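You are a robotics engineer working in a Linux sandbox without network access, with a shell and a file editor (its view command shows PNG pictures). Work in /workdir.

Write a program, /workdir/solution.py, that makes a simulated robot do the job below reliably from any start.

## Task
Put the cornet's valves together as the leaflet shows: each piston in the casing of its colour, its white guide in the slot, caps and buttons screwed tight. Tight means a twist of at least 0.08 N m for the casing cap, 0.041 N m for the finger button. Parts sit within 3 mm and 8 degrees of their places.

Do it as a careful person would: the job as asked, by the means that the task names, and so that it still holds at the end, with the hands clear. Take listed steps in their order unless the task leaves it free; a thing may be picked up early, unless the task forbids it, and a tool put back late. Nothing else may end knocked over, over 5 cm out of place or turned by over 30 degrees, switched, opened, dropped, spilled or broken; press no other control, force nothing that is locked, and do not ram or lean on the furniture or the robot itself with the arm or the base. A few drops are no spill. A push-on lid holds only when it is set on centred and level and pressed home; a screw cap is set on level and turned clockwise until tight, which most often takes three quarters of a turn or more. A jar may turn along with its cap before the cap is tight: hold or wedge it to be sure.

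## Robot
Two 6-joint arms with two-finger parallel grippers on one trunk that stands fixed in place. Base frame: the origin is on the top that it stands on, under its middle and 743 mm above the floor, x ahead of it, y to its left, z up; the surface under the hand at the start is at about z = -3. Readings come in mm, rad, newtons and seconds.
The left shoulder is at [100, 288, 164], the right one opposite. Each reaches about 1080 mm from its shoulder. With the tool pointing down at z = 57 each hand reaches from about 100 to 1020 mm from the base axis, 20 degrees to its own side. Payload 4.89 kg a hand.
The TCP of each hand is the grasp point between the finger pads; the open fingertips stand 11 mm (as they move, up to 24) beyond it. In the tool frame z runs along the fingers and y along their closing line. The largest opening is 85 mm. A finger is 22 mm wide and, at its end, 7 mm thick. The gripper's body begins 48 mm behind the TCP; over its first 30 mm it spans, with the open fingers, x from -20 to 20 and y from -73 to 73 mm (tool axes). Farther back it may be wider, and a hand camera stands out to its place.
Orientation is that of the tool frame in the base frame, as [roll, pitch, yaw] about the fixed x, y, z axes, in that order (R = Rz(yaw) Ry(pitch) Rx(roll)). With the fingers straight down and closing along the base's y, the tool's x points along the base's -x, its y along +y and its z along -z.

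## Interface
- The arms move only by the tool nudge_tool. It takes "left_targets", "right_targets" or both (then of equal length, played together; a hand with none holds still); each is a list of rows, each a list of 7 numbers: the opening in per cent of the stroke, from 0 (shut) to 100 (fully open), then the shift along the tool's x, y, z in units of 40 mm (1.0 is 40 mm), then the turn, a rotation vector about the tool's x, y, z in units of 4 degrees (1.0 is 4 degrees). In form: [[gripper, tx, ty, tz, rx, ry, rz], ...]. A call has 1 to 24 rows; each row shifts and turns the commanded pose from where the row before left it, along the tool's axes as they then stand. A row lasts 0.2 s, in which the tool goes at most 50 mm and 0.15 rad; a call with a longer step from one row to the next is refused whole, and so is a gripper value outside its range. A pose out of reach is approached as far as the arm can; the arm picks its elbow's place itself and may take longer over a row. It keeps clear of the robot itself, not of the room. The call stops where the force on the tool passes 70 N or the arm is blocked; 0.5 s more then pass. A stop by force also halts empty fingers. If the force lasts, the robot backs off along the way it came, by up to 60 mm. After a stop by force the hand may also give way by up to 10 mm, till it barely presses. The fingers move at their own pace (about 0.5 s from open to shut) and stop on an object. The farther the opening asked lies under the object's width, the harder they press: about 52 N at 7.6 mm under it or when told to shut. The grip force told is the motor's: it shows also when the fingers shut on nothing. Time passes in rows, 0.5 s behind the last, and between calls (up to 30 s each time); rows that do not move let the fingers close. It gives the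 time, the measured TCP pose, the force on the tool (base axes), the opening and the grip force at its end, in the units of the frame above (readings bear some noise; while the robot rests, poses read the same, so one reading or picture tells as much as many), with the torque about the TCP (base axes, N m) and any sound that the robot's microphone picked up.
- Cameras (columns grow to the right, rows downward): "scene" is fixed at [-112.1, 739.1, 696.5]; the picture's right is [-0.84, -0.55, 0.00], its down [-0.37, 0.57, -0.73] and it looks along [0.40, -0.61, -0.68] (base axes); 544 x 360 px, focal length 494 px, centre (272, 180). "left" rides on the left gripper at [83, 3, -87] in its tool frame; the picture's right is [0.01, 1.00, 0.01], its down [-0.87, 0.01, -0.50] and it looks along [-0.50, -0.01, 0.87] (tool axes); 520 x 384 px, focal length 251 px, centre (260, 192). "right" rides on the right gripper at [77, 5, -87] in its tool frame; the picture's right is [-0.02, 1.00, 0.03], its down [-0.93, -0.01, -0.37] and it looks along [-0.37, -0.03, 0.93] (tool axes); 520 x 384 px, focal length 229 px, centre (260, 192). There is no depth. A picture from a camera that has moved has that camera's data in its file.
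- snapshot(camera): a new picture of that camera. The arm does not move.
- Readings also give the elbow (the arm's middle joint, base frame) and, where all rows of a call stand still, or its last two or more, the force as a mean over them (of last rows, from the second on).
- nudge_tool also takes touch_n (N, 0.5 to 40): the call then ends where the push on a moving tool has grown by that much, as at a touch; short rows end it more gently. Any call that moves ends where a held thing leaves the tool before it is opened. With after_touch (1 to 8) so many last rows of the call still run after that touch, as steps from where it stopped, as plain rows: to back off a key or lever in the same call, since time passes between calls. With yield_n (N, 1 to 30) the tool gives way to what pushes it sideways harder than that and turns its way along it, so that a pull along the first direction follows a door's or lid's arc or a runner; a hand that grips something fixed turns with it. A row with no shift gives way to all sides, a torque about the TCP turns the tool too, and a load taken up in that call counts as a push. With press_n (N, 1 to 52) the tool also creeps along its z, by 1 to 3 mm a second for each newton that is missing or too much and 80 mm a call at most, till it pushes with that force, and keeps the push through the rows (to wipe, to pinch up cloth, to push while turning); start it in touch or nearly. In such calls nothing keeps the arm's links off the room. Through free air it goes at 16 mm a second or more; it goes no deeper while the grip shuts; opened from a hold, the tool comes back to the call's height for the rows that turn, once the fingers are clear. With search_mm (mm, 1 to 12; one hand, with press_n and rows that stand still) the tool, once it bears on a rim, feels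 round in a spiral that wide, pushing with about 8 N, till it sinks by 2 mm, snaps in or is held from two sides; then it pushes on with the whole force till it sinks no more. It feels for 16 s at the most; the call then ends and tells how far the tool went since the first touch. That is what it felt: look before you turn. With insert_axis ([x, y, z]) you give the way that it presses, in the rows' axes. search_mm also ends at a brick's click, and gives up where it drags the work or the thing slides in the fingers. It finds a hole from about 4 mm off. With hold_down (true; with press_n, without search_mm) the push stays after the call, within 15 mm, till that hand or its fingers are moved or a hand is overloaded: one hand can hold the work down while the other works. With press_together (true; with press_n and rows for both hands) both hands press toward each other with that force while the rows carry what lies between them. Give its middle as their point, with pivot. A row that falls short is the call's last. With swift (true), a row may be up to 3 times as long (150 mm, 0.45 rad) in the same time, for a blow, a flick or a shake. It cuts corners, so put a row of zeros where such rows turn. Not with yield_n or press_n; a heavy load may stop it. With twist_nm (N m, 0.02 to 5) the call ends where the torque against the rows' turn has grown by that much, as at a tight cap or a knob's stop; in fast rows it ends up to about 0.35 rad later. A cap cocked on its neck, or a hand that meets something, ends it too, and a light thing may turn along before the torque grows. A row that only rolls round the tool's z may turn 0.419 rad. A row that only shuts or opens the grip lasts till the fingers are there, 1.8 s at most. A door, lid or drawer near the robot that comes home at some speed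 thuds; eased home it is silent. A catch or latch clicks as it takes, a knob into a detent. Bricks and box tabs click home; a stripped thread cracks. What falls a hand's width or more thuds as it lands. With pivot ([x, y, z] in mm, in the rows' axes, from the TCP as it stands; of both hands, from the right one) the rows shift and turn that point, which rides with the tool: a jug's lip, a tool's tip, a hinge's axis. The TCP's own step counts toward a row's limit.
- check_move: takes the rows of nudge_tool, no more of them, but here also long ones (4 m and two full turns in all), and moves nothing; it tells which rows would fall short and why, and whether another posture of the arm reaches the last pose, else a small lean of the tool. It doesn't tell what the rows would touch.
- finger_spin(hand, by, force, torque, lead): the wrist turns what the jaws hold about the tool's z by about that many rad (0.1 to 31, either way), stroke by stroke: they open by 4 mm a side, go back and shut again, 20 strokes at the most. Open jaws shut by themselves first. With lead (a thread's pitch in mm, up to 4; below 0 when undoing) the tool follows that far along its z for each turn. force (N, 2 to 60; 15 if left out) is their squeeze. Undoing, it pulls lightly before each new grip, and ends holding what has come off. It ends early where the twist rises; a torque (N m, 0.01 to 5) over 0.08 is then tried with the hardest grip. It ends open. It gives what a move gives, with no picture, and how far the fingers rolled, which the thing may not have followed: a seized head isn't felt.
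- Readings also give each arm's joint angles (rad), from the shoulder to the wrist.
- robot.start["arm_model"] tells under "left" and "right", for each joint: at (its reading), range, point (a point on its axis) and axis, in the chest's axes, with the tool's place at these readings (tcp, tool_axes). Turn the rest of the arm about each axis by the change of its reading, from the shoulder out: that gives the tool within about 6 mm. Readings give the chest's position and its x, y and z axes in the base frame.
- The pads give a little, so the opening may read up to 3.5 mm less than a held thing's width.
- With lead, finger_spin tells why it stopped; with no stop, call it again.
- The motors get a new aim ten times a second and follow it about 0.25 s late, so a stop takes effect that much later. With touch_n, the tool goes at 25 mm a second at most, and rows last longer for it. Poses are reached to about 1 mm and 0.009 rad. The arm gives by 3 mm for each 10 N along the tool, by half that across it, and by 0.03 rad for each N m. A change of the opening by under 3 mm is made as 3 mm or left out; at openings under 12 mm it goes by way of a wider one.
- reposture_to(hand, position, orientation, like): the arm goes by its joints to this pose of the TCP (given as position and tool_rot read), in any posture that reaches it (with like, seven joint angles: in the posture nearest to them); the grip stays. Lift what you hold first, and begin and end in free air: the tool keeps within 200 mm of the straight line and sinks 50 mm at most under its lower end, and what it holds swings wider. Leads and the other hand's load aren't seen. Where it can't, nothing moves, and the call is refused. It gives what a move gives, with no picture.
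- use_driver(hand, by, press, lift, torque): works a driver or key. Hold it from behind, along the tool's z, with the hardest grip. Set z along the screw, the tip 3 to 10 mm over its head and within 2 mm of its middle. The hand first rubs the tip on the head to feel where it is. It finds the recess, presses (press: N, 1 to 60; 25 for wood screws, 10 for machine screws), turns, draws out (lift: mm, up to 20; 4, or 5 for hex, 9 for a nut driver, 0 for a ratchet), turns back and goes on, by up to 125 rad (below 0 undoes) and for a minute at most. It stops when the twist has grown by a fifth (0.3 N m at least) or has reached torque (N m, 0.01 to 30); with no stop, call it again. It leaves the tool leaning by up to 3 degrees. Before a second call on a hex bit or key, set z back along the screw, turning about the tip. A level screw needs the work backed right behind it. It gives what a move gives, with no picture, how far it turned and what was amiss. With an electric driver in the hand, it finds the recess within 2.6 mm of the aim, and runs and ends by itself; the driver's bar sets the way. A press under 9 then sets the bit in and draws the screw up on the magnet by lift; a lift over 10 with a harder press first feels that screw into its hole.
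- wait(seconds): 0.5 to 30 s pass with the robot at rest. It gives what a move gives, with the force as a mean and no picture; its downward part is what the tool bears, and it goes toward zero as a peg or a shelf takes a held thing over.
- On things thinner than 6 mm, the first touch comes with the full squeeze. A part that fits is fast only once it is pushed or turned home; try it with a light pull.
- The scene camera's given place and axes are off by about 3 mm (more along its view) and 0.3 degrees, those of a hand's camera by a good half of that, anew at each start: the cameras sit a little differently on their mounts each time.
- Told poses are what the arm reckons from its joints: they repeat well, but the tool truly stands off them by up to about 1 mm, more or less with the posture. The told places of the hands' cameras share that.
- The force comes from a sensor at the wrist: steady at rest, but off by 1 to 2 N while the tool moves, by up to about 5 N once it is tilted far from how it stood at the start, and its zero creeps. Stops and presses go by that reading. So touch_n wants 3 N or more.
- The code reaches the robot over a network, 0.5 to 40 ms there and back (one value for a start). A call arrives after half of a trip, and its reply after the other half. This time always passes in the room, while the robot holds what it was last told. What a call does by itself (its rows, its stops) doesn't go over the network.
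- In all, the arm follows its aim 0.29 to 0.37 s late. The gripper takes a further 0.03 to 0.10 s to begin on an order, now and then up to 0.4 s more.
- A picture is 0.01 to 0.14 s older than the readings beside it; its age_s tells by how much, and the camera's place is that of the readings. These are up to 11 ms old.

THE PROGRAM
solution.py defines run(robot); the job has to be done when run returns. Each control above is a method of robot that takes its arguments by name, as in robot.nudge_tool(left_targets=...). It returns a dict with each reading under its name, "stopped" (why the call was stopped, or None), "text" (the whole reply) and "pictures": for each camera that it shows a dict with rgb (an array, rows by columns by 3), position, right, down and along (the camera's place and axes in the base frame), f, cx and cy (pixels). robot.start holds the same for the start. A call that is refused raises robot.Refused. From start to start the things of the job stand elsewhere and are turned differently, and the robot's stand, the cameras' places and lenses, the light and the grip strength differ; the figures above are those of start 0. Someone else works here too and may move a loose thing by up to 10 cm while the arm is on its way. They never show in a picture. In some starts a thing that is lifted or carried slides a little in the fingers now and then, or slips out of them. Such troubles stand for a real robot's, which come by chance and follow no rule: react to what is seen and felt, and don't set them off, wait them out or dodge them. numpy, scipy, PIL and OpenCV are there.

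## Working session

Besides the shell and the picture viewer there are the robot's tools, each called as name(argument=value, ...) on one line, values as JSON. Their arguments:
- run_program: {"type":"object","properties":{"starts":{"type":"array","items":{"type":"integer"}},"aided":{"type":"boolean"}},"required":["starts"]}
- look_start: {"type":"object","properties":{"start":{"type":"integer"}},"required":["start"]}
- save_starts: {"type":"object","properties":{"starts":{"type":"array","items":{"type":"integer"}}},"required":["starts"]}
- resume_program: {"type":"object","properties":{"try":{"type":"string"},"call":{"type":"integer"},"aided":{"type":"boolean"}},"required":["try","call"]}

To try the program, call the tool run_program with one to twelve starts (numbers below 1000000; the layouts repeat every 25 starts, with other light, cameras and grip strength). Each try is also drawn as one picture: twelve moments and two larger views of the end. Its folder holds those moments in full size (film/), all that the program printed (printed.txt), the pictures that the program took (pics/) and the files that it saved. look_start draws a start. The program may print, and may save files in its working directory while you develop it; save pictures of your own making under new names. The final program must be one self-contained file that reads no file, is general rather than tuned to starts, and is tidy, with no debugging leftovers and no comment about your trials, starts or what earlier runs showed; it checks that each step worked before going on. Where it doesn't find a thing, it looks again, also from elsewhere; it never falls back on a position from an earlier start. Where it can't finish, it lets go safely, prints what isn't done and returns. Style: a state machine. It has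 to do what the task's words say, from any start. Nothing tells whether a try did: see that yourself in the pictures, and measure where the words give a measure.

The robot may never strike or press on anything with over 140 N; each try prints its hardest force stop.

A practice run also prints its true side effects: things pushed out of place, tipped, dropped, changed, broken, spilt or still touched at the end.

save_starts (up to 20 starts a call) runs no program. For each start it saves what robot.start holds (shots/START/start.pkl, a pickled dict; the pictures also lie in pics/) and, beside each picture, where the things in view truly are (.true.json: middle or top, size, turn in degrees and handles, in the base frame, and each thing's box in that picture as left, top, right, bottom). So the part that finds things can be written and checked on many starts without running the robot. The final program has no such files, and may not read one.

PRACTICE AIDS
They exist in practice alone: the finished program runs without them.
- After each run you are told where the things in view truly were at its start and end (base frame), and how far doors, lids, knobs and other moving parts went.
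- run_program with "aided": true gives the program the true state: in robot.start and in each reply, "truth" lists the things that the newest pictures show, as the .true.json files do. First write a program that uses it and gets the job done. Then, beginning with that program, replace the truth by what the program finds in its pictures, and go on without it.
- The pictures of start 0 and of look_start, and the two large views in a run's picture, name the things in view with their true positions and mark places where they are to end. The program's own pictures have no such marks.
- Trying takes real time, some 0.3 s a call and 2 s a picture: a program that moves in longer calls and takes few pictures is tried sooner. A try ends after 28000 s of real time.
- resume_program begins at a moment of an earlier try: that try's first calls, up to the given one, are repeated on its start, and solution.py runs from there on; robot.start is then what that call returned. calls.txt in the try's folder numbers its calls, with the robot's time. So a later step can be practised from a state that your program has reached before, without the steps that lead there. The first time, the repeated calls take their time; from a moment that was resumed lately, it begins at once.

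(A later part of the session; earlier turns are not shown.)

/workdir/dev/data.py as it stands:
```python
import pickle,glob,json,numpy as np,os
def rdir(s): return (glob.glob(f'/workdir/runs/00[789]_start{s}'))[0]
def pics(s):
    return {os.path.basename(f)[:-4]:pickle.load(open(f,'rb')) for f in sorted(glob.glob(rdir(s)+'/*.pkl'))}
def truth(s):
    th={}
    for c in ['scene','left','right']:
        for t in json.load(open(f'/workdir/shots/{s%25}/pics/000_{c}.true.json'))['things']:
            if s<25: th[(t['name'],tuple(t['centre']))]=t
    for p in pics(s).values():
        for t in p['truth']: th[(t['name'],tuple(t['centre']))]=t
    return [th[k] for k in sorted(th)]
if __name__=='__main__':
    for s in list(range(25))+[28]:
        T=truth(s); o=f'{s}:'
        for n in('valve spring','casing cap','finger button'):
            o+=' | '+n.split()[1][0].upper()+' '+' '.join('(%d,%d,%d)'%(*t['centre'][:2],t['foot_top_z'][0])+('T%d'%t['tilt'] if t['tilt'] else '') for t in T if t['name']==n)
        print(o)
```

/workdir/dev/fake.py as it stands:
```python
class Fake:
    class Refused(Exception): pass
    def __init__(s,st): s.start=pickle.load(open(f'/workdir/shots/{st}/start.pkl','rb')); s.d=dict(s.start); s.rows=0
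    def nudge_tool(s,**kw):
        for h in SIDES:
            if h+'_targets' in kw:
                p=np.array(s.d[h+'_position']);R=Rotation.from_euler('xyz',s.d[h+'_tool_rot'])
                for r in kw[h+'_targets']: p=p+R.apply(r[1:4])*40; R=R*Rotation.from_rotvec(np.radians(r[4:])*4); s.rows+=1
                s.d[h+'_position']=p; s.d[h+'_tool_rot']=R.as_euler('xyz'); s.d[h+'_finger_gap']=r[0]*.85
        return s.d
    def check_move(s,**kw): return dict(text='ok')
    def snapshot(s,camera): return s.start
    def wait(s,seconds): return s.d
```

```bash
cd /workdir && cat dev/src/c_bench.py dev/src/f_parts.py
```

```text
# ------------------------------------------------------------------------------ things on the bench

@dataclass(frozen=True)
class Kind:
    name: str
    sections: tuple         # (from, to, radius) along the axis, from the foot; the fingers take the last
    bite: float             # how far the fingertips then reach below the part's top
    seat: float             # height of the foot over the casing's rim when it is fitted
    rings: tuple            # (height, radius, weight) of the circles that show as edges
    plain: tuple = ()       # (height, radius) of circles on faces without any edge
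    chance: float = 0.0     # the evidence for it that clutter gives
    twist: float = 0.0      # N m that count as tight

    @property
    def height(self):
        return self.sections[-1][1]


STEM_TOP = 25.9
SPRING = Kind("spring", ((0, 36, 7.4),), bite=11, seat=STEM_TOP - 130,
              rings=((0, 7.3, 1), (36, 7.3, 1)), chance=2)
PISTON = Kind("piston", ((0, 64, 8.3), (64, 94, 2.3)), bite=28, seat=STEM_TOP - 94,
              rings=((0, 8.3, 1), (45.5, 8.3, 1), (64, 7.8, 1), (94, 2, 2)), plain=((52, 8.3), (57, 8.3)))
CAP = Kind("cap", ((0, 10, 12.6),), bite=7.5, seat=-5,
           rings=((0, 12.6, 1), (0, 10.7, 0.5), (8, 12.6, 0.6), (10, 10.7, 1), (10, 2.6, 3)), plain=((10, 6.7),),
           chance=10, twist=0.08)
BUTTON = Kind("button", ((0, 6, 4.2), (6, 14, 8.5)), bite=8.5, seat=STEM_TOP - 3.6,
              rings=((0, 4.1, 1), (0, 2, 1), (6, 8.4, 1), (14, 7.6, 1.3)), plain=((14, 3.5),), twist=0.041)
ORDER = (SPRING, PISTON, CAP, BUTTON)
SMALL_KINDS = (SPRING, CAP, BUTTON)
CONVINCING = 9.0
HUES = {"red": 35, "green": 135, "blue": -108}

CASING_PLACES, RIM_HEIGHT, BORE, NECK = (27.0, 0.0, -27.0), 133.5, 9.1, 10.7
SLOT = 180.0                # the way that the casings' slots face, from the cornet's x
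GUIDE_RADIUS, GUIDE_HEIGHTS = 10.2, (58.5, 60.0, 61.5, 63.0)
RACK_PLACES, RACK_FLOOR = (-55.0, 0.0, 55.0), 12.0
CORNET_BOARD = ((-60, -180, 0), (60, 180, 12))
RACK_BOARD = ((-95, -93, 0), (95, 37, 8))
TRAY_BOARD = ((-95, -65, 0), (95, 65, 8))
CORNET_BLOCKS = (((-29, -45, 11), (29, 45, 37)), ((21, -125, 11), (50, -105, 76)))
RACK_PEGS, TRAY_PEGS = ((-60, 4.5, 13),), ((30, 9.3, 3), (-30, 4.5, 10))    # rows of three: y, radius, height
RACK_BLOCK = ((-80, -16, 7), (80, 16, 35))
CORNET_TUBES = (
    ((-24, 178, 96, 13), (-24, 165, 96, 12), (-24, 150, 96, 7), (-23, -122, 96, 6), (-23, -139, 88, 6),
     (-23, -145, 73, 6), (-23, -145, 56, 6), (-23, -138, 41, 6), (-23, -122, 35, 6), (-22, -88, 35, 6),
     (-10, -66, 38, 6), (0, -50, 43, 6), (0, -38, 44, 6)),
    ((0, -38, 57, 6), (0, -111, 57, 6), (0, -119, 67, 6), (0, -111, 77, 6), (0, -38, 77, 6)),
    ((0, 38, 57, 6), (0, 81, 57, 6), (0, 89, 67, 6), (0, 81, 77, 6), (0, 38, 77, 6)),
    ((-10, 0, 57, 6), (-33, 0, 57, 6), (-41, 0, 67, 6), (-33, 0, 77, 6), (-10, 0, 77, 6)),
    ((0, 38, 44, 6), (4, 52, 41, 6), (20, 70, 35, 6), (31, 92, 33, 6), (35, 114, 33, 6.5), (35, 130, 39, 6.5),
     (36, 135, 52, 6.5), (36, 135, 70, 6.5), (36, 129, 84, 6.5), (36, 114, 89, 6.5), (36, 0, 89, 8.5),
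     (36, -70, 89, 11.5), (36, -110, 89, 15.5), (36, -140, 89, 22), (36, -161, 89, 31), (36, -174, 89, 43),
     (36, -184, 89, 61)))
LEAFLET_HALF = (210.0, 148.5)
BASE_FRAME = Pose(np.zeros(3), np.eye(3))
UNEXPLORED = (((130, -150, 0), (390, 150, 190)), ((390, -400, 0), (760, 400, 270)))     # avoided until it is seen


@dataclass(frozen=True, eq=False)
class Part:
    kind: Kind
    size: float
    centre: np.ndarray
    axis: np.ndarray = field(default_factory=UP.copy)   # from the foot to the top
    colour: str = None
    guide: np.ndarray = None                            # the way that a piston's guide points
    strength: float = math.inf                          # how strongly the pictures speak for it
    examined: bool = False

    def at(self, height):
        """The point of the axis at a nominal height over the foot."""
        return self.centre + (height - self.kind.height / 2) * self.size * self.axis

    @property
    def top(self):
        return self.at(self.kind.height)

    @property
    def width(self):
        return 2 * self.kind.sections[-1][2] * self.size

    @property
    def tilt(self):
        return float(angle_between(self.axis, UP))

    @property
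    def credit(self):
        return self.strength + 1.5 * CONVINCING * self.examined

    def solids(self):
        return [Cone(self.at(low), self.at(high), radius * self.size) for low, high, radius in self.kind.sections]

    def spheres(self):
        return np.pad(np.concatenate([solid.hull[::2] for solid in self.solids]), ((0, 0), (0, 1)))

    def overlaps(self, other):
        return min(solid.distance(a.centre) for a, b in ((self, other), (other, self)) for solid in b.solids) < 6

    def straightened(self):
        """What is nearly upright or nearly level is taken to be so."""
        tilt = 90 * round(self.tilt / 90)
        if abs(self.tilt - tilt) > min(8, 250 / self.kind.height):
            return self
        return replace(self, axis=unit(self.axis * ([1, 1, 0] if tilt == 90 else UP)))

    def between_pads(self):
        """A part in the tool frame, as the closing pads centre and align it."""
        return replace(self, centre=self.centre * [1, 0, 1], axis=unit(self.axis * [1, 0, 1]))

    def seen_from(self, pose):
        guide = None if self.guide is None else self.guide @ pose.R
        return replace(self, centre=pose.into(self.centre), axis=self.axis @ pose.R, guide=guide)

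    def carried_by(self, pose):
        guide = None if self.guide is None else pose.R @ self.guide
        return replace(self, centre=pose.out(self.centre), axis=pose.R @ self.axis, guide=guide)


@dataclass(frozen=True)
class Fixture:
    """Something screwed to the table: its origin on the table, its turn and its size factor."""
    origin: np.ndarray
    yaw: float
    size: float = 1.0

    @property
    def frame(self):
        return Pose(self.origin, turn(UP, self.yaw))

    def at(self, points):
        return self.frame.out(np.asarray(points, float) * self.size)

    def box(self, corners):
        return Box(self.frame, *(np.array(corners, float) * self.size))

    def cone(self, start, end):
        return Cone(self.at(start[:3]), self.at(end[:3]), start[3] * self.size, end[3] * self.size)


@dataclass(eq=False)
class Valve:
    place: float            # along the cornet
    colour: str
    parts: list = field(default_factory=list)

    @property
    def lacks(self):
        return ORDER[len(self.parts):]

    def at(self, cornet, height):
        """The point of the casing's axis at a nominal height over its rim."""
        return cornet.at((0, self.place, RIM_HEIGHT + height))

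    def fill(self, cornet):
        """Takes the next part to be in its seat."""
        kind = self.lacks[0]
        self.parts.append(Part(kind, cornet.size, self.at(cornet, kind.seat + kind.height / 2), colour=self.colour,
                               guide=heading(cornet.yaw + SLOT) if kind is PISTON else None))


class Bench:
    """What is known of the table and of everything that stands on it."""

    def __init__(self):
        self.level = -5.0
        self.leaflet = None     # pose of the printed face: x to the left, y up the sheet, z out of its back
        self.cornet = self.rack = self.tray = None
        self.parts = []         # the loose ones, and guesses at them
        self.valves = []
        self.fixed = self.fixed_things()

    @property
    def size(self):
        return self.cornet.size

    def settle(self, cornet):
        """Takes the table's height and the size factor from the exactly measured cornet."""
        self.cornet, self.level = cornet, cornet.origin[2]
        self.rack = Fixture(np.r_[self.rack.origin[:2], self.level], self.rack.yaw, cornet.size)
        self.tray = Fixture(np.r_[self.tray.origin[:2], self.level], self.tray.yaw)
        self.fixed = self.fixed_things()

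    def boards(self):
        boards = ((self.cornet, CORNET_BOARD), (self.rack, RACK_BOARD), (self.tray, TRAY_BOARD))
        return [fixture.box(corners) for fixture, corners in boards if fixture]

    def uprights(self):
        """The fixed things that stand up from the table and the boards."""
        solids = [Cone((0, 0, -10), (0, 0, 100), 54), Cone(*MAST)]
        if self.leaflet is not None:
            width, height = LEAFLET_HALF
            floor = Pose(self.leaflet.p * [1, 1, 0] + self.level * UP, turn(UP, bearing(self.leaflet.R[:, 1])))
            solids += [Box(self.leaflet, (-width - 3, -height - 3, -2), (width + 3, height + 3, 10)),
                       Box(floor, (0, -width, 0), (130, width, 150))]
        if self.cornet:
            solids += [self.cornet.box(block) for block in CORNET_BLOCKS]
            solids += [self.cornet.cone(a, b) for tube in CORNET_TUBES for a, b in zip(tube, tube[1:])]
            for y in CASING_PLACES:
                solids += [self.cornet.cone((0, y, 37, 12), (0, y, RIM_HEIGHT - 7, 11.7)),
                           self.cornet.cone((0, y, RIM_HEIGHT - 7, NECK), (0, y, RIM_HEIGHT, NECK))]
        if self.rack:
            solids.append(self.rack.box(RACK_BLOCK))
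        return solids

    def pegs(self):
        """The pegs and screw heads on the boards."""
        solids = []
        for fixture, (low, high), rows in ((self.cornet, CORNET_BOARD, ()), (self.rack, RACK_BOARD, RACK_PEGS), (self.tray, TRAY_BOARD, TRAY_PEGS)):
            pegs = [(x, *row) for x in RACK_PLACES for row in rows]
            pegs += [(x, y, 3.3, 2) for x in (low[0] + 7.5, high[0] - 7.5) for y in (low[1] + 7.5, high[1] - 7.5)]
            solids += [fixture.cone((x, y, high[2], r), (x, y, high[2] + height, r)) for x, y, r, height in pegs if fixture]
        return solids

    def fixed_things(self):
        table = Box(BASE_FRAME, (-900, -1500, -400), (1500, 1500, self.level))
        unexplored = [] if self.cornet else [Box(BASE_FRAME, *corners) for corners in UNEXPLORED]
        return [table] + self.boards() + self.uprights() + self.pegs() + unexplored

    def sure_parts(self):
        return [part for part in self.parts if part.credit > 2 * CONVINCING] + [part for valve in self.valves for part in valve.parts]

    def count(self, kind):
        return sum(part.kind is kind for part in self.sure_parts())

    def solids(self, without=None):
        return self.fixed + [solid for part in self.sure_parts() if part is not without for solid in part.solids]

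    def note(self, part, instead_of=None):
        """Takes a loose part in the place of whatever was thought to be there."""
        self.parts = [other for other in self.parts if other is not instead_of and not other.overlaps(part)] + [part]

    def floor(self, points):
        """Height of the table or the board under each point."""
        heights = np.full(points.shape[:-1], self.level)
        for board in self.boards():
            on_it = (np.abs(board.frame.into(points))[..., :2] < board.half[:2]).all(-1)
            heights = np.where(on_it, self.level + 2 * board.half[2], heights)
        return heights


# ---------------------------------------------------------------------------- recognising the parts

# What a probe adds to the evidence: weights of the edge along it, of any edge, of tangled edges; and a constant.
EDGE, QUIET, TANGLED = (1.5, -0.5, 0, -0.22), (0, -0.5, 0, 0.13), (0, 0, 0.6, -0.17)
COIL, COIL_OUTLINE = (0.2, 0.2, 0.4, -0.28), (1.0, 0, 0, -0.22)
VIEW_ANGLES = np.arange(0, 181, 4)


@functools.cache
def probes(kind):
    """Where a part shows edges and where it shows none, in a frame whose x is turned toward the camera.

    Gives the probes' places, directions and scoring, and their weights for each angle between axis and sight.
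    """
    rows = []

    def ring(height, radius, scoring, weight, outside=False, step=3.0):
        ways = heading(np.linspace(0, 360, max(8, round(2 * math.pi * radius / step)), endpoint=False))
        rows.extend((radius * way + height * UP, np.cross(UP, way), scoring, weight * 2 * math.pi * radius / len(ways), outside) for way in ways)

    for height, radius, weight in kind.rings:
        ring(height, radius, EDGE, weight)
    for height, radius in kind.plain:
        ring(height, radius, QUIET, 1, step=5)
    for low, high, radius in kind.sections:
        count = max(3, round((high - low) / 5))
        for height, sign in itertools.product(np.linspace(low, high, 2 * count + 1)[1::2], (-1, 1)):
            rows.append(((0, sign * radius, height), UP, COIL_OUTLINE if kind is SPRING else EDGE, (high - low) / count, False))
            rows.append(((0, sign * (radius + 3.5), height), UP, QUIET, (high - low) / count, True))
            if kind is SPRING:
                rows.extend(((x, sign * y, height), EY, COIL, 3, False) for x, y in ((0, 5), (4, 2), (-4, 2)))
        ring(low - 2.5, radius + 2.5, QUIET, 1, True, 5)
        ring(high + 2.5, radius + 2.5, QUIET, 1, True, 5)
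    if kind is BUTTON:
        ring(6, 5.5, TANGLED, 1)
    places, ways, scoring, lengths, outside = (np.array(column, float) for column in zip(*rows))
    sights = heading(VIEW_ANGLES)[:, [1, 2, 0]]
    solids = [Cone(low * UP, high * UP, radius) for low, high, radius in kind.sections]
    gaps = np.array([distance_to(solids, places[:, None] + sight * np.arange(-40, 40, 0.5)[:, None]) for sight in sights])
    shown = np.where(outside, gaps.min(-1) > 2.3, (gaps[..., 80:].min(-1) > -0.25) | (scoring[:, 2] > 0) & (kind is SPRING))
    return places - kind.height / 2 * UP, ways, scoring, shown * lengths * norm(np.cross(ways, sights[:, None]))


def evidence(views, kind, size, centres, axes, smear=0.0):
    """How strongly the views speak for a part at each of these centres; axes is one axis or one for each centre."""
    places, ways, scoring, weights = probes(kind)
    sums = []
    for view in views:
        sight = unit(view.camera.p - centres)
        frames = np.swapaxes(axes_round(axes, sight + 1e-6), -1, -2)
        edges = view.edges(round(2 * smear * view.focal / norm(view.camera.p - centres.mean(0))) / 2)
        along, strength, tangle, clear = view.read_edges(edges, centres[:, None] + size * places @ frames, ways @ frames)
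        values = along * scoring[:, 0] + strength * scoring[:, 1] + tangle * scoring[:, 2] + clear * scoring[:, 3]
        index = angle_between(axes, sight)[:, None] / VIEW_ANGLES[1] * 0.9999
        below = index[:, 0].astype(int)
        sums.append(dot(values, weights[below] * (1 - index % 1) + weights[below + 1] * (index % 1)))
    return np.mean(np.minimum(sums, np.sort(sums, 0)[-min(2, len(views))] + 15), 0) - kind.chance / (1 + smear)


def refine(views, part, shift, lean, supports=()):
    """The part moved and tilted, by about that many mm and degrees, to where it matches best and rests on the supports."""
    sideways = np.radians(across(part.axis))
    hull = part.spheres()[:, :3] - part.centre

    def score(rows, smear):
        centres, tilts = part.centre + rows[:, :3], rows[:, 3:] @ sideways
        total = evidence(views, part.kind, part.size, centres, unit(part.axis + tilts), smear)
        if supports:
            turns = Rotation.from_rotvec(np.cross(part.axis, unit(part.axis + tilts))).as_matrix()
            gaps = distance_to(supports, Pose(centres, turns).out(hull), 12.0).min(-1)
            total -= 6 * np.maximum(np.abs(gaps) - 1.2, 0) + np.minimum(norm(rows[:, 3:]) * 0.4, 3)
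        return total

    best, spread = np.zeros(5), np.r_[np.broadcast_to(shift, 3), lean, lean]
    for smear, share in ((0.8, 1), (0, 0.35)):
        best, strength = maximise(lambda rows: score(rows, smear), best, share * spread, 5, 100)
    return replace(part, centre=part.centre + best[:3], axis=unit(part.axis + best[3:] @ sideways), strength=strength)


def resting_height(kind, axis):
    """How high a part's centre is over its lowest point."""
    return np.max([radius * norm(axis[..., :2]) - (height - kind.height / 2) * axis[..., 2]
                   for *ends, radius in kind.sections for height in ends], 0)


def resting_axes(kind):
    """The ways that a part may stand, lie or lean, in groups."""
    if kind is PISTON:
        return [[UP]] + [unit(heading(np.arange(0, 360, 8)) + slope * UP) for slope in (0, 0.2, -0.2, 0.6)]
    if kind is SPRING:
        return [[UP], heading(np.arange(0, 180, 15))]
    lying, leaning = heading(np.arange(0, 360, 24)), unit(UP + 0.45 * heading(np.arange(0, 360, 45)))
    return [[UP], [-UP], lying, np.r_[leaning, -leaning]] + [unit(UP + 1.3 * lying)] * (kind is BUTTON)


def best_guess(views, bench, spot, kind, axes, step):
    """The best match for a part that rests near a spot with one of these axes."""
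    around = grid(*[np.arange(-12, 13, step)] * 2)
    floor = spot * [1, 1, 0] + around[norm(around) < 11.5]
    floor[:, 2] = bench.floor(floor)
    axes = np.repeat(axes, len(floor), 0)
    centres = np.resize(floor, axes.shape) + bench.size * np.outer(resting_height(kind, axes), UP)
    centres -= 10 * (kind is PISTON) * axes * [1, 1, 0]       # what catches the eye is its coloured end
    scores = evidence(views, kind, bench.size, centres, axes, 1.0) - math.log(len(axes) / len(floor))
    return Part(kind, bench.size, centres[np.argmax(scores)], axes[np.argmax(scores)], strength=scores.max())


def recognise(views, bench, spot, kinds, hasty=False):
    """The likeliest part near a spot."""
    supports = [solid for solid in bench.fixed if solid.distance(spot) < 80]
    guesses = [best_guess(views, bench, spot, kind, axes, 3 if hasty else 2) for kind in kinds for axes in resting_axes(kind)]
    if hasty:
        guesses = [strongest(guesses)]
        if guesses[0].strength < -7:
            return guesses[0]
    return strongest(refine(views, guess, (1.5, 1.5, 2), 2.5 if guess.kind is PISTON else 7, supports) for guess in guesses)


def strongest(parts):
    return max(parts, key=lambda part: part.strength)


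def tangled_spots(views, clears, spots, wanted):
    """Those of the wanted spots of a grid where the edges are most tangled, as they are on the small parts."""
    maps = [np.dstack([view.edges(1.5)[..., 3] * clear, clear]) for view, clear in zip(views, clears)]
    tangle = np.max([mean_over(views, maps, spots + height * UP, 1.0) for height in (6, 12, 20)], 0)
    peaks = (tangle == ndimage.maximum_filter(tangle, 7)) & (tangle > 0.05) & wanted
    return list(spots[peaks][np.argsort(-tangle[peaks])][:30 + 3 * len(views)])


def guess_at(views, clears, bench, spot, kinds):
    """What may lie near a spot. It counts for less where few views show it."""
    showing = [view for view, clear in zip(views, clears) if view.sample(clear, spot + 8 * UP) > 0.9]
    guess = recognise(sorted(showing or views, key=lambda view: norm(view.camera.p - spot))[:6], bench, spot, kinds, hasty=True)
    return replace(guess, strength=guess.strength * np.clip((len(showing) - 1) / 3, 0, 1))


def guide_profile(views, piston):
    """For the ways round a piston: how much whiter it is there than on both sides, and how squarely it is seen."""
    ways = heading(np.arange(360))[:, :2] @ np.array(across(piston.axis))
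    points = np.array([piston.at(height) + GUIDE_RADIUS * piston.size * ways for height in GUIDE_HEIGHTS])
    contrasts, facings = [], []
    for view in views:
        white = ndimage.uniform_filter1d(view.sample(np.log(view.rgb.min(-1) + np.float32(12)), points).mean(0), 17, mode="wrap")
        sides = np.array([np.roll(white, 21), np.roll(white, -21)])
        contrasts.append(white - (sides.max(0) + sides.mean(0)) / 2)
        sight = unit(view.camera.p - points.mean((0, 1)))
        facings.append(ways @ sight / max(norm(np.cross(sight, piston.axis)), 0.55) * view.sample(view.clear_of(), points[0]))
    weights = np.maximum(np.array(facings) - 0.45, 0) ** 2
    return ways, np.sum(weights * contrasts, 0) / (weights.sum(0) + 0.02), np.max(facings, 0)


def seen_in_hand(view, hold):
    """How a part sits between the pads: as before, unless the picture shows clearly that it has slid or tipped."""
    pinch, spread = hold.at(hold.kind.height - hold.kind.bite / 2), np.array([4.0, 4.0, 7.0])

    def moved(rows):
        turns = turn(EY, rows[..., 2])
        return pinch + rows[..., :2] @ [EX, UP] + turns @ (hold.centre - pinch), turns @ hold.axis

    def score(rows, smear=0.0):
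        centres, axes = moved(rows)
        match = evidence([view], hold.kind, hold.size, view.tool.out(centres), axes @ view.tool.R.T, smear)
        return match - 3 * np.abs(rows / spread).sum(-1)

    rng = np.random.default_rng(0)
    unmoved = score(rng.uniform(-1, 1, (200, 3)) * (1.2, 1.5, 1.0)).max()
    rows = rng.standard_normal((4000, 3)) * spread * 1.3
    fits = [maximise(score, row, spread / 4, 6, 100) for row in rows[np.argsort(-score(rows, 0.8))[:5]]]
    best, match = max(fits, key=lambda fit: fit[1])
    centre, axis = moved(best)
    seen = replace(hold, centre=centre, axis=axis)
    return seen if match > unmoved + 4 and norm(seen.at(0) - hold.at(0)) > 3.5 else hold
```

```bash
cd /workdir && cat dev/lab.py dev/ed.py; cat dev/layouts.txt; ls runs | grep 039; nproc; free -m
```

```text
import sys,glob,pickle,time,os
sys.path.insert(0,'/workdir/dev')
import data; sys.stdout.reconfigure(line_buffering=True)
for f in sorted(glob.glob('/workdir/dev/src/*.py')): exec(compile(open(f).read(),f,'exec'))
np.set_printoptions(suppress=True,linewidth=200,precision=2)
def old_views(s):
    err={h:np.zeros(6) for h in 'lr'}; out={}
    for n,p in data.pics(s).items():
        if n=='sc': continue
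        side=1 if n[0]=='l' else -1; T=Pose(p['tcp'],p['R']); O=Pose(np.array([520,-290.*side,400]),tool_axes(0))
        arms=[Cone(a-r*unit(b-a),b+r*unit(b-a),r+8) for sd,t in((side,T),(-side,O)) for a,b,r in arm_shape(sd,joint_angles(sd,t))[1][:3]]
        out[n]=View(p,T,p['gap'],err[n[0]],arms)
    return out
def tile(ims,cols,name='/workdir/dev/m.png'):
    H=max(i.shape[0] for i in ims);W=max(i.shape[1] for i in ims)
    out=np.zeros((-(-len(ims)//cols)*H,cols*W,3),np.uint8)
    for k,i in enumerate(ims): out[k//cols*H:k//cols*H+i.shape[0],k%cols*W:k%cols*W+i.shape[1]]=i if i.ndim==3 else i[...,None]
    cv2.imwrite(name,out)
def pmap(f,xs):
    import multiprocessing as mp
    cv2.setNumThreads(1)
    with mp.Pool(2) as P: return P.map(f,xs,1)
def undump(d,err): return View(d['pic'],Pose(*d['tool']),d['opening'],err,[Cone(*a) for a in d['arms']])
def views(s):
    fs=sorted(glob.glob(f'/workdir/runs/*_start{s}/survey.pkl'))
    if not fs: return old_views(s)
    err={h:np.zeros(6) for h in 'lr'}
    return {n:undump(d,err[n[0]]) for n,d in pickle.load(open(fs[-1],'rb')).items()}
def calibrated(s):
    V=views(s); (p,R),e=pickle.load(open('/workdir/dev/cal.pkl','rb'))[s]; b=Bench(); b.leaflet=Pose(p,R)
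    for h in 'lr': V[h+'0'].mount_error[:]=e[h]
    return V,b
def undump2(d):
    v=undump(d,d['err']); v.truth=d.get('truth'); return v
def closeups(s):
    d=pickle.load(open(sorted(glob.glob(f'/workdir/runs/*_start{s}/close.pkl'))[-1],'rb')); b=Bench(); b.leaflet=Pose(*d['leaflet']); b.cornet,b.rack,b.tray=[Fixture(*f) for f in d['boards']]; b.level=b.cornet.origin[2]
    b.fixed=b.fixed_things(); return b,d
def true_bench(s):
    B=pickle.load(open('/workdir/dev/boards.pkl','rb')); C=pickle.load(open('/workdir/dev/cal.pkl','rb'))
    t=Bench(); t.cornet,t.rack,t.tray=[Fixture(*f) for f in B[s]]; t.leaflet=Pose(*C[s][0]); T=data.truth(s)
    t.level=float([x for x in T if x['name']=='leaflet'][0]['foot_top_z'][0]); t.tray=replace(t.tray,yaw=t.cornet.yaw)
    for f in(t.cornet,t.rack,t.tray): f.origin[2]=t.level
    K={'spring':SPRING,'piston':PISTON,'cap':CAP,'button':BUTTON}
    for x in T:
        w=x['name'].split()
        if w[-1] in K and w[0] in('valve','casing','finger')+tuple(HUES):
            t.parts.append(Part(K[w[-1]],t.size,np.array(x['centre'],float),turn(heading(x['yaw']),x['tilt'])@UP,*((w[0],heading(x['yaw']-90)) if w[1]=='piston' else ())))
    t.fixed=t.fixed_things(); return t
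def crop(v,c,r=26,n=120,pts=None,gain=True):
    uv=v.project(c); k=n/2/(r*v.focal/norm(v.camera.p-c)); up=unit(v.project(c+UP)-uv); M=k*np.array([[-up[1],up[0]],[-up[0],-up[1]]]); M=np.c_[M,n/2-M@uv]
    im=cv2.warpAffine(v.rgb[...,::-1],M,(n,n),flags=cv2.INTER_CUBIC)
    if gain: im=(255*(im/255.)**min(1,np.log(.42)/np.log(np.median(im)/255+.01))).astype(np.uint8)
    if pts is not None:
        for p in v.project(pts)@M[:,:2].T+M[:,2]:
            x,y=np.rint(p).astype(int)
            if 0<=x<n and 0<=y<n: im[y,x]=(255,0,255)
    return im
def survey(s): return [undump2(x) for x in pickle.load(open(sorted(glob.glob(f'/workdir/runs/*_start{s}/survey.pkl'))[-1],'rb')).values()]
SET=[2,3,5,9,12,14,21,22,24]
def rec_bench(s):
    t=true_bench(s)
    if s not in SET: return t
    f=f'/workdir/dev/rec{s}.pkl'; b,d=closeups(s)
    if not os.path.exists(f):
        c,m=fit_rims([undump2(x) for x in d['casings']['left']],b.cornet); b.cornet=c; b.level=c.origin[2]; b.rack.origin[2]=b.tray.origin[2]=b.level; b.fixed=b.fixed_things()
        P=[recognise([undump2(x) for x in vs],b,np.array(x['centre'],float)) for x,vs in d['parts'] if 'piston' not in x['name']]
        pickle.dump(((c.origin,c.yaw,c.size),[(ORDER.index(p.kind),p.centre,p.axis,p.strength) for p in P]),open(f,'wb'))
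    c,P=pickle.load(open(f,'rb')); b.cornet=Fixture(*c); b.level=c[0][2]; b.rack.origin[2]=b.tray.origin[2]=b.level; b.fixed=b.fixed_things()
    b.parts=[Part(ORDER[k],b.size,c,a if abs(a[2])<.99 else np.sign(a[2])*UP) for k,c,a,st in P if st>5]+[p for p in t.parts if p.kind is PISTON]
    b.parts=[replace(p,axis=unit(p.axis*[1,1,0])) if abs(p.axis[2])<.15 else p for p in b.parts]
    return b
def upart(d): return d and Part(ORDER[d[0]],*d[1:])
def ubench(d):
    b=Bench(); b.level=d['level']; b.leaflet=Pose(*d['leaflet']); b.cornet,b.rack,b.tray=[Fixture(*f) for f in d['fix']]; b.parts=list(map(upart,d['parts'])); b.valves=[Valve(y,c,list(map(upart,P))) for y,c,P in d['valves']]; b.fixed=b.fixed_things(); return b
def hand(f):
    d=pickle.load(open(f,'rb')); return undump2(d['view']),upart(d['hold'])
def vset(f):
    d=pickle.load(open(f,'rb')); return [undump2(v) for v in d['views']],d['place'],ubench(d['job'])
def fake_job(f,st=0):
    exec(open('/workdir/dev/fake.py').read(),globals()); d=pickle.load(open(f,'rb')); d=d.get('job',d); r=Fake(st); j=Job(r); b=ubench(d); j.bench.__dict__.update(b.__dict__)
    for a,(p,R,o,h,e,c) in zip(j.arms,d['arms']):
        a.aim,a.opening,a.held,a.mount_error,a.cornet=Pose(p,R),o,upart(h),e,Fixture(*c)
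        for dd in (r.d,a.readings): dd[a.name+'_position']=p; dd[a.name+'_tool_rot']=Rotation.from_matrix(R).as_euler('xyz'); dd[a.name+'_finger_gap']=o
    j.hope=d['hope'].astype(float); j.spots[...,2]=j.bench.floor(j.spots); return j
def sub(f,a,b):
    import glob
    f=glob.glob('/workdir/dev/src/'+f+'*')[0] if '/' not in f else f
    s=open(f).read(); assert s.count(a)==1,(f,a,s.count(a)); open(f,'w').write(s.replace(a,b))
0: | S (288,321,6) (365,354,6) (381,183,-3) | C (91,96,-3) (299,188,-3) (345,101,-3) | B (90,-99,-3) (168,-165,5) (345,-57,-3)
1: | S (141,-39,-6) (171,16,-6) (347,-32,-6) | C (150,-127,-6) (195,-252,2) (269,-392,-6) | B (245,-301,2) (255,-251,2) (421,-281,-6)
2: | S (240,339,-1) (291,-43,-1) (327,83,-1) | C (88,-69,-1) (380,53,-1) (487,-402,-1) | B (146,-167,-2)T90 (318,-346,7) (373,-427,-1)
3: | S (69,182,-4) (167,496,-4) (295,99,-4) | C (60,-246,-4) (164,-335,-4) (196,-193,4) | B (69,-146,-4) (263,24,-6)T90 (317,-257,-7)T90
4: | S (93,-3,-2) (140,3,-2) (322,151,-2) | C (164,-157,-2) (345,-334,-2) (385,-146,-2) | B (137,-251,-2) (338,-115,-2) (375,-80,-2)
5: | S (116,4,-8) (283,263,0) (335,426,-8) | C (124,-97,-8) (230,-339,0) (348,-218,-10)T25 | B (332,-104,-8) (432,-207,-8) (438,-362,-8)T180
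6: | S (331,147,-10) (372,429,-10) (392,35,-10) | C (224,-189,-2) (305,-37,-10) (374,-93,-10) | B (99,-113,-10) (165,-139,-10) (331,-90,-10)
7: | S (41,221,-5) (384,14,-5) (480,222,-5) | C (268,-386,-5) (298,-264,3) (391,-123,-5) | B (154,-277,-5) (245,-220,3) (379,-47,-5)
8: | S (305,113,-10) (319,-20,-10) (479,228,-10) | C (53,-133,-10) (106,-43,-10) (267,-307,-2) | B (136,-175,-10) (214,-316,-2) (400,-435,-10)
9: | S (122,84,-7) (346,114,-7) (370,443,-7) | C (81,-63,-7) (146,-338,-7) (321,-388,-7) | B (284,-201,0)T90 (304,38,-7) (380,-116,-7)
10: | S (51,283,-8) (112,44,-8) (123,165,-8) | C (271,-310,0) (281,-420,-8) (531,-334,-8) | B (307,-392,-8) (318,-35,-8) (349,-248,0)
11: | S (25,257,-2) (111,71,-2) (362,41,-2) | C (6,-215,-2) (149,-295,6) (350,-292,-2) | B (63,-291,-2) (223,-293,6) (263,-199,6)
12: | S (343,142,-7) (364,-104,-7) (384,113,-7) | C (51,-240,-7) (112,-133,-7) (379,-194,-7) | B (155,-236,-7)T180 (307,-325,1) (319,-420,-7)
13: | S (115,66,-7) (157,345,-7) (258,474,-7) | C (103,-113,-7) (198,-266,1) (386,-180,-7) | B (137,-266,-7) (160,57,-7) (163,-40,-7)
14: | S (130,26,-8) (330,55,-8) (386,157,-8) | C (313,-237,-9)T24 (345,-47,-8) (404,-8,-8) | B (163,-262,-8)T180 (334,-111,-8) (362,-275,0)
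15: | S (106,-30,-10) (361,33,-10) (404,340,-10) | C (144,-121,-10) (387,-173,-10) (439,-75,-10) | B (149,-148,-10)T180 (172,-286,-10) (353,-271,-2)
16: | S (83,284,0) (92,-48,0) (328,-40,0) | C (358,-106,0) (385,-236,0) (390,-16,0) | B (146,-231,0) (190,-337,8) (280,-275,0)
17: | S (166,236,8) (258,399,0) (351,-114,0) | C (77,-234,0) (149,-79,0) (384,-310,8) | B (127,-98,0) (196,57,12) (393,-366,8)
18: | S (115,294,-8) (404,136,-8) (480,314,-8) | C (128,-265,-8) (368,-450,-8) (560,-308,-8) | B (242,-294,0) (309,-316,0) (388,-396,-8)
19: | S (88,168,-8) (224,147,-8) (315,332,-8) | C (268,-329,0) (359,-167,-8) (364,-469,-8) | B (288,-131,-8) (326,-80,-8) (361,-205,-8)
20: | S (411,226,-10) (429,132,-10) (434,342,-10) | C (129,48,-10) (186,-192,-2) (410,-268,-10) | B (137,-146,-10) (179,-312,-2) (355,-201,-10)
21: | S (200,325,1) (225,370,-7) (383,57,-7) | C (126,-288,-7) (331,35,-7) (445,-264,-7) | B (256,-210,-7)T180 (257,-401,-7) (347,-389,-7)
22: | S (272,140,-2) (324,365,-2) (330,96,-2) | C (189,-490,-2) (304,10,-2) (319,-268,-3)T25 | B (100,-202,-2) (278,-312,6) (361,-280,-2)
23: | S (125,92,-8) (163,175,-8) (258,458,-8) | C (124,-3,-8) (156,-142,-8) (483,-311,-8) | B (125,-230,-8) (290,-264,-4)T90 (358,31,-8)
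24: | S (218,399,-10)T90 (340,-36,-7) (394,300,-7) | C (188,-184,-9)T27 (397,-46,-7) (418,-185,-7) | B (152,-242,-7) (233,-52,5) (333,-346,-7)
28: | S (69,182,-4) (167,496,-4) (295,99,-4) | C (60,-246,-4) (164,-335,-4) (196,-193,4) | B (69,-146,-4) (278,-4,-4)T180 (316,-257,-7)T90
039_start25
039_start36
039_start38
039_start44
039_start47
039_start48
039_start49
039_start53
039_start71
2
               total        used        free      shared  buff/cache   available
Mem:            3984         367        3624          13         232        3616
Swap:              0           0           0
```

```bash
cd /workdir && cut -c1-170 runs/039_start53/log.txt | grep -v DISAGREE | awk '$1>380 && $1<1050' | grep -v "views\|rec " | head -230
```

```text
394   piston piston[ 499.8 -380.5   46. ] T0 s84 blue g104 | true blue piston [0.2 0.5 0. ] T0 Y-167.0
394 PICK right t689 cpu86 mem439
400   close True 4.90 4.89 79.5 [-0.1  0.4  0.5]
401 CARRY right t712 cpu86 mem439
405   hand piston[ 0.1  0.  45.4] T179 s84 blue g61 -> [0. 0. 0.] 0.00 miss [-0.6 -0.9 -0.4] | true blue piston [-1.   0.2  0.4] T0 Y-95.0
405 INSERT right t718 cpu87 mem439
408     press -10.00 20.00 -> -13.7 0.00 [ 1.2 -0.5  4.5]
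408   sinks True to -10.00 at -13.7 [0. 0.] 0.00 [ 1.2 -0.5  4.5]
409     slide -21.1 0.00 [-0.3  0.9  4.8] [-0.   0.1  0. ]
410     slide -51.9 0.00 [ 1.8 -0.2  4.7] [0.2 0.1 0. ]
411     press -66.50 14.70 -> -66.4 0.00 [ 1.6 -2.1 10.3]
411 RELEASE right t735 cpu87 mem439
413 CHECK right t739 cpu87 mem439
417    proud -1.05 True [0.1 0.1 2. ] 0.00
418 CHOOSE piston green piston[ 499.1 -299.1   46.6] T0 s34 green g127
418 EXAMINE right t747 cpu87 mem439
438 CHOOSE piston green piston[ 536.  -330.8    4.9] T89 s56
438 EXAMINE right t786 cpu105 mem439
456 AID ERROR read_piston KeyError('gv')
456 PICK right t834 cpu111 mem439
461   close True 4.90 4.85 79.5 [0.9 1.6 0.1]
462 CARRY right t860 cpu117 mem439
462 SET_DOWN right t860 cpu117 mem439
467   hand piston[10.2  0.  48.5] T149 s65 -> [0. 0. 0.] 0.00 miss [-0.  -0.3 -0.2] | true green piston [ 1.1 -0.4 -1.4] T0 Y62.0
470 CHOOSE piston green piston[ 500.2 -300.1   47.1] T0 s65
470 EXAMINE right t878 cpu118 mem439
489   piston piston[ 500.5 -299.6   46.3] T0 s77 green g-29 | true green piston [ 1.5 -0.4 -0.3] T0 Y62.0
489 PICK right t911 cpu124 mem439
495   close True 4.90 4.85 79.3 [ 0.3  0.6 -0.3]
496 CARRY right t935 cpu124 mem439
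500   hand piston[-0.3 -0.  44.3] T179 s77 green g-106 -> [0. 0. 0.] 0.00 miss [ 0.3 -0.1 -0.5] | true green piston [ -0.6   0.6 -14.3] T0 Y-102.0
500 INSERT right t942 cpu124 mem439
502   sinks True to -10.00 at -8.9 [0. 0.] 0.00 [-0.6 -0.9  7.8]
503     slide -21.1 0.00 [-0.8 -1.2  7.5] [-0.1 -0.2  0. ]
504     slide -44.0 0.00 [-2.3 -6.5 28.3] [-0.5 -1.2  0. ]
505     press -66.50 38.30 -> -44.0* 0.00 [ 0.2 -0.1  2.7]
506     slide -23.8 3.00 [ 1.5  3.1 -1.4] [-0.2 -0.7  0. ]
507     slide -51.7 6.00 [ 1.1 -0.1  7.3] [-0.1 -0.7  0. ]
508     press -66.50 17.30 -> -55.0* 6.00 [0.4 0.1 2.1]
509     slide -23.7 0.00 [ 0.9  2.2 -1.5] [ 0.1 -0.4  0. ]
510     slide -43.9 -6.00 [-1.9  0.9 14.9] [-0.2 -0.2  0. ]
511     press -66.50 24.90 -> -43.9* -6.00 [-0.8  4.5  2.4]
512     slide -24.9 3.00 [ 0.1  1.9 -1.4] [-0.2  0.   0. ]
513     slide -50.8 12.00 [1.  3.7 9. ] [-0.1  0.6  0. ]
514     press -66.50 19.00 -> -54.8* 12.00 [-0.1  0.6  2.5]
515     slide -24.3 0.00 [ 1.4  0.9 -2. ] [0.1 0.7 0. ]
516 !! Setback: the right arm was stopped: the arm fell short.
516 RECOVER right t976 cpu124 mem439
517 CARRY right t978 cpu125 mem439
521   hand piston[-0.3 -0.  44.3] T179 s77 green g-106 -> [ 0.7  0.  -4.3] -1.21 miss [ 0.5 -0.3 -1. ] | true green piston [ -0.2  -0.5 -19. ] T0 Y-106.0
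521 !! Setback: the piston has slid in the fingers.
521 RECOVER right t981 cpu125 mem439
522 CARRY right t982 cpu125 mem439
522 SET_DOWN right t982 cpu125 mem439
526   hand piston[ 0.4  0.  40. ] T178 s77 green g-106 -> [0. 0. 0.] 0.00 miss [-0.4 -0.4  0.2] | true green piston [  1.8  -0.  -18.9] T1 Y49.0
529 CHOOSE piston green piston[ 499.5 -300.6   64.6] T0 s77 green g-29
529 EXAMINE right t996 cpu125 mem439
575 !! Setback: the piston's guide was not seen.
575 RECOVER right t1086 cpu133 mem439
576 CHOOSE piston green piston[ 500.1 -299.3   64.1] T0 s22 green g-29
576 EXAMINE right t1087 cpu133 mem439
616   piston piston[ 500.5 -299.1   63.6] T0 s23 green g-150 | true green piston [  0.5  -0.9 -17.6] T0 Y49.0
616 PICK right t1160 cpu140 mem439
624   close True 4.90 4.85 79.6 [0.1 0.1 0.4]
625 CARRY right t1189 cpu140 mem439
629   hand piston[-0.2  0.  44.4] T179 s23 green g15 -> [4.6 0.  9.8] -1.77 miss [ 0.  -0.3  0.8] | true green piston [ 4.6 -0.5 -8.5] T0 Y14.0
629 !! Setback: the piston has slid in the fingers.
629 RECOVER right t1195 cpu140 mem445
630 CARRY right t1196 cpu140 mem445
634   hand piston[ 4.3  0.  54.2] T178 s23 green g15 -> [0. 0. 0.] 0.00 miss [-0.1 -0.1  0.1] | true green piston [ 5.  -0.4 -7.8] T2 Y14.0
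634 INSERT right t1199 cpu141 mem445
636   sinks False to -10.00 at 10.2* [0. 0.] 0.00 [ 0.4  0.1 -0.1]
639     press -10.00 20.00 -> -12.0 0.00 [-2.3 -1.3  8. ]
639   sinks True to -10.00 at -12.0 [-1.2 -0.2] 0.00 [-2.3 -1.3  8. ]
640     slide -16.0 0.00 [-5.2 -1.3 18.2] [-2.1 -0.5  0. ]
641     slide -47.8 0.00 [-10.2  -3.   16.5] [-3.6 -0.9  0. ]
642     press -66.50 26.50 -> -57.6* 0.00 [-2.7 -1.2  2.9]
643     slide -26.4 3.00 [-3.  -0.1 -3.8] [-4.  -0.9  0. ]
644     slide -49.7 6.00 [-8.8 -5.5 15.9] [-5.4 -1.8  0. ]
645     press -66.50 25.90 -> -57.5* 6.00 [-2.3 -1.3  3.9]
646     slide -24.3 0.00 [-0.7 -0.7 -1.1] [-5.5 -1.9  0. ]
647     slide -50.5 -6.00 [0.2 0.7 7.6] [-5.4 -1.8  0. ]
648     press -66.50 17.60 -> -57.6* -6.00 [0.1 0.  1.2]
649     slide -23.8 3.00 [ 2.4  0.9 -1.8] [-5.1 -1.6  0. ]
650     slide -51.5 12.00 [0.1 0.  7.3] [-5.1 -1.6  0. ]
651     press -66.50 17.30 -> -58.7* 12.00 [ 0.9 -0.5  2.5]
652     slide -24.3 0.00 [ 0.1  0.  -1.2] [-5.  -1.6  0. ]
653     slide -49.7 -12.00 [-1.5  3.8  9.3] [-5.3 -1.   0. ]
654     press -66.50 19.30 -> -58.6* -12.00 [-0.1  2.6  1.2]
655     slide -24.1 3.00 [ 0.5  1.4 -1.2] [-5.2 -0.8  0. ]
656     slide -52.0 18.00 [-0.5 -0.8  7.1] [-5.3 -1.   0. ]
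657     press -66.50 17.10 -> -58.6* 18.00 [-0.1 -0.4  2.2]
658     slide -24.1 0.00 [ 0.6 -0.2 -1. ] [-5.2 -1.   0. ]
659     slide -50.6 -18.00 [1.1 1.7 7.5] [-5.  -0.7  0. ]
660     press -66.50 17.50 -> -58.5* -18.00 [-0.3  2.4 -0.9]
661     slide -23.7 3.00 [ 0.   0.3 -1.6] [-5.  -0.7  0. ]
662     slide -50.2 24.00 [ 3.2 -3.9 10.3] [-4.5 -1.3  0. ]
663     press -66.50 20.30 -> -58.8* 24.00 [ 0.9  0.  -0.6]
664     slide -22.7 0.00 [ 0.7  0.4 -0.3] [-4.4 -1.2  0. ]
665     slide -49.5 -24.00 [0.3 3.9 9.6] [-4.4 -0.6  0. ]
666     press -66.50 19.60 -> -58.2* -24.00 [ 0.2  2.8 -1.1]
666 !! Setback: the piston does not go to its seat in the green valve.
666 RECOVER right t1277 cpu141 mem445
667 CARRY right t1280 cpu141 mem445
671   hand piston[ 4.3  0.  54.2] T178 s23 green g15 -> [0. 0. 0.] 0.00 miss [-0.4 -0.5  0.1] | true green piston [ 6.6  0.9 -8.5] T1 Y10.0
671 INSERT right t1282 cpu141 mem445
673   sinks False to -10.00 at 8.9* [0. 0.] 0.00 [-0.1 -0.5  0.6]
676   sinks False to -10.00 at 0.7* [-1.2 -0.2] 0.00 [ 0.  -0.4  0.5]
679   sinks False to -10.00 at 0.5* [-0.4 -1.1] 0.00 [-0.2 -0.5  0.1]
682   sinks False to -10.00 at 0.5* [ 0.8 -0.9] 0.00 [-0.7 -0.5 -0.1]
685   sinks False to -10.00 at 0.5* [1.2 0.2] 0.00 [ 0.1 -0.2  0.4]
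688   sinks False to -10.00 at 0.6* [0.4 1.1] 0.00 [-0.2 -0.4  0.4]
691   sinks False to -10.00 at 0.7* [-0.8  0.9] 0.00 [-0.2 -0.5  0.5]
694   sinks False to -10.00 at 0.8* [-2.4 -0.4] 0.00 [-0.2 -0.6  0.5]
697   sinks False to -10.00 at 0.3* [-1.8 -1.6] 0.00 [-0.2  0.   0.3]
700   sinks False to -10.00 at 0.7* [-0.8 -2.3] 0.00 [-0.3  0.   0.3]
703   sinks False to -10.00 at 0.7* [ 0.4 -2.4] 0.00 [-0.7 -0.8  0.7]
706   sinks False to -10.00 at 0.6* [ 1.6 -1.8] 0.00 [ 0.1 -0.1  0.2]
709   sinks False to -10.00 at 0.6* [ 2.3 -0.8] 0.00 [-0.1 -0.4  0.5]
712   sinks False to -10.00 at 0.6* [2.4 0.4] 0.00 [ 0.2 -0.7  0.3]
715   sinks False to -10.00 at 3.2* [1.8 1.6] 0.00 [-0.2 -0.8  0.1]
718   sinks False to -10.00 at 0.6* [0.8 2.3] 0.00 [-0.3 -0.1  0.1]
721   sinks False to -10.00 at 0.5* [-0.4  2.4] 0.00 [-0.2 -0.4  0.3]
724   sinks False to -10.00 at 0.6* [-1.6  1.8] 0.00 [-0.1 -0.4  0.1]
727   sinks False to -10.00 at 0.5* [-2.3  0.8] 0.00 [-0.2 -0.3  0.3]
730     press -10.00 20.00 -> -13.6 0.00 [-2.9 -1.7  7.3]
730   sinks True to -10.00 at -13.6 [-3.5 -0.6] 0.00 [-2.9 -1.7  7.3]
731     slide -20.7 0.00 [-0.9 -1.4  8. ] [-4.2 -0.6  0. ]
732     slide -49.8 0.00 [-3.9 -7.1 12.9] [-4.8 -1.7  0. ]
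733     press -66.50 22.90 -> -57.6* 0.00 [-0.7 -0.5  2.6]
734     slide -23.5 3.00 [-0.3 -0.1 -0.9] [-4.8 -1.7  0. ]
735     slide -50.5 6.00 [-1.8 -2.2  8.2] [-5.1 -2.   0. ]
736     press -66.50 18.20 -> -57.6* 6.00 [-0.5 -0.5  0. ]
737     slide -23.5 0.00 [ 0.1  1.  -0.6] [-5.1 -1.9  0. ]
738     slide -50.6 -6.00 [-0.6  1.7  8.3] [-5.2 -1.6  0. ]
739     press -66.50 18.30 -> -57.5* -6.00 [ 1.   0.5 -0.5]
740     slide -23.2 3.00 [ 0.4  0.  -0.8] [-5.1 -1.6  0. ]
741     slide -50.7 12.00 [-0.3 -1.5  6.9] [-5.2 -1.8  0. ]
742     press -66.50 16.90 -> -57.5* 12.00 [ 0.2  0.  -0.6]
743     slide -22.8 0.00 [ 0.1 -0.1 -1. ] [-5.1 -1.9  0. ]
744     slide -49.8 -12.00 [-0.3  3.5 10.4] [-5.2 -1.3  0. ]
745     press -66.50 20.40 -> -57.4* -12.00 [-0.1  3.6 -2.6]
746     slide -23.4 3.00 [-0.6  0.9 -1.7] [-5.3 -1.2  0. ]
747     slide -51.5 18.00 [ 0.6 -1.5  7.4] [-5.2 -1.4  0. ]
748     press -66.50 17.40 -> -57.7* 18.00 [ 0.  -0.5 -0.2]
749     slide -23.5 0.00 [ 0.3  0.1 -1. ] [-5.1 -1.4  0. ]
750     slide -50.2 -18.00 [1.6 1.2 9.2] [-4.9 -1.2  0. ]
751     press -66.50 19.20 -> -57.5* -18.00 [-0.4  2.4 -1.2]
752     slide -23.2 3.00 [-0.2  1.1 -1.5] [-4.9 -1.1  0. ]
753     slide -51.4 24.00 [ 1.  -0.6  7.3] [-4.8 -1.1  0. ]
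754     press -66.50 17.30 -> -57.5* 24.00 [ 0.4  0.  -0.5]
755     slide -23.9 0.00 [ 0.3 -0.8 -0.9] [-4.7 -1.3  0. ]
756     slide -50.0 -24.00 [-1.   0.6  7.9] [-4.9 -1.2  0. ]
757     press -66.50 17.90 -> -57.5* -24.00 [-0.1  2.3 -0.3]
757 !! Setback: the piston does not go to its seat in the green valve.
757 RECOVER right t1423 cpu141 mem445
758 SET_DOWN right t1426 cpu141 mem445
763   hand piston[ 4.3  0.  54.2] T178 s23 green g15 -> [0. 0. 0.] 0.00 miss [-0.2 -0.3  0.5] | true green piston [  4.4   3.7 -11.6] T0 Y45.0
766 CHOOSE piston green piston[ 499.6 -300.1   57.5] T0 s23 green g-150
766 EXAMINE right t1442 cpu142 mem445
813 !! Setback: the piston's guide was not seen.
813 RECOVER right t1528 cpu150 mem445
814 CHOOSE piston green piston[ 503.5 -295.6   56.3] T0 s40 green g-150
814 EXAMINE right t1529 cpu150 mem445
858 !! Setback: the piston's guide was not seen.
858 RECOVER right t1605 cpu158 mem445
859 CHOOSE piston green piston[ 503.4 -295.4   51.2] T0 s50 green g-150
859 EXAMINE right t1606 cpu158 mem445
879   piston piston[ 503.4 -295.4   46. ] T0 s68 green g-48 | true green piston [ 0.6 -1.6  0. ] T0 Y45.0
879 PICK right t1647 cpu164 mem445
886   close True 4.90 4.85 79.3 [ 0.2 -0.1 -0.3]
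887 CARRY right t1675 cpu164 mem445
889 STOP stopped in row 6 (right hand): the held thing left the tool; the commanded pose is now the measured one
889 heard: thud
889 !! Setback: the right arm was stopped on its way: stopped in row 6 (right hand): the held thing left the tool; the commanded pose is now the measured one.
889 RECOVER right t1677 cpu164 mem445
890 CHOOSE piston green piston[ 503.4 -295.4   46. ] T0 s9 green g-48
890 SEARCH right t1678 cpu164 mem445
909 CHOOSE piston green piston[ 428.5 -260.9   46.3] T0 s60
909 EXAMINE right t1707 cpu185 mem445
932   piston piston[ 428.7 -261.    46.1] T0 s68 green g-64 | true green piston [ 0.3 -1.  -0.1] T0 Y30.0
932 PICK right t1770 cpu192 mem445
940   close True 4.90 4.85 79.8 [ 0.5 -0.1  0.2]
941 CARRY right t1800 cpu192 mem445
946   hand piston[-6.3 -0.  44.8] T170 s68 green g-176 -> [0. 0. 0.] 0.00 miss [ 0.2  0.3 -0.3] | true green piston [-0.4  0.  -0.2] T0 Y-92.0
946 INSERT right t1810 cpu192 mem445
949     press -10.00 20.00 -> -12.0 0.00 [ 3.9 -0.7  7.8]
949   sinks True to -10.00 at -12.0 [0. 0.] 0.00 [ 3.9 -0.7  7.8]
950     slide -19.8 0.00 [ 3.4 -0.9  7.8] [1.2 0.1 0. ]
951     slide -51.1 0.00 [ 3.  -0.5  7.5] [1.6 0.  0. ]
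952     press -66.50 17.50 -> -65.0 0.00 [ 0.9 -5.1 14.6]
952 RELEASE right t1827 cpu192 mem445
954 CHECK right t1831 cpu192 mem445
958    proud -1.05 True [0.1 0.9 1.2] 0.00
959 CHOOSE cap red cap[ 195.6 -193.    10. ] T3 s69
959 EXAMINE right t1840 cpu193 mem445
978 PICK right t1870 cpu202 mem445
983   close True 26.20 26.58 46.9 [ 0.7 -0.1  0.4]
984 CARRY right t1891 cpu202 mem445
986 INSERT right t1895 cpu202 mem445
988   sinks True to 13.90 at 12.1 [0. 0.] 0.00 [-0.3  0.1  0.6]
991   sinks False to -5.00 at 0.3* [0. 0.] 0.00 [-0.2 -0.1  0. ]
994   sinks False to -5.00 at -1.9* [-0.1 -0.9] 0.00 [ 0.7  1.6 -0.4]
996   sinks True to -5.00 at -4.1* [ 0.7 -0.5] 0.00 [-0.2  0.5  0.9]
996 TIGHTEN right t1912 cpu202 mem445
996   range 34
1034 !! The red valve's cap is tight at 0.27 N m.
1034   tw 20/-1 20/-0 20/0 20/-0 20/-0 20/-1 20/-0 20/0 20/0 -70*/0
1034 RELEASE right t2000 cpu202 mem445
1036 CHECK right t2003 cpu202 mem445
1040    proud -1.01 True [ 0.3 -0.4  2. ] 13.30
1041 CHOOSE cap blue cap[ 163.5 -334.5    1.2] T0 s60
1041 EXAMINE right t2013 cpu202 mem445
```

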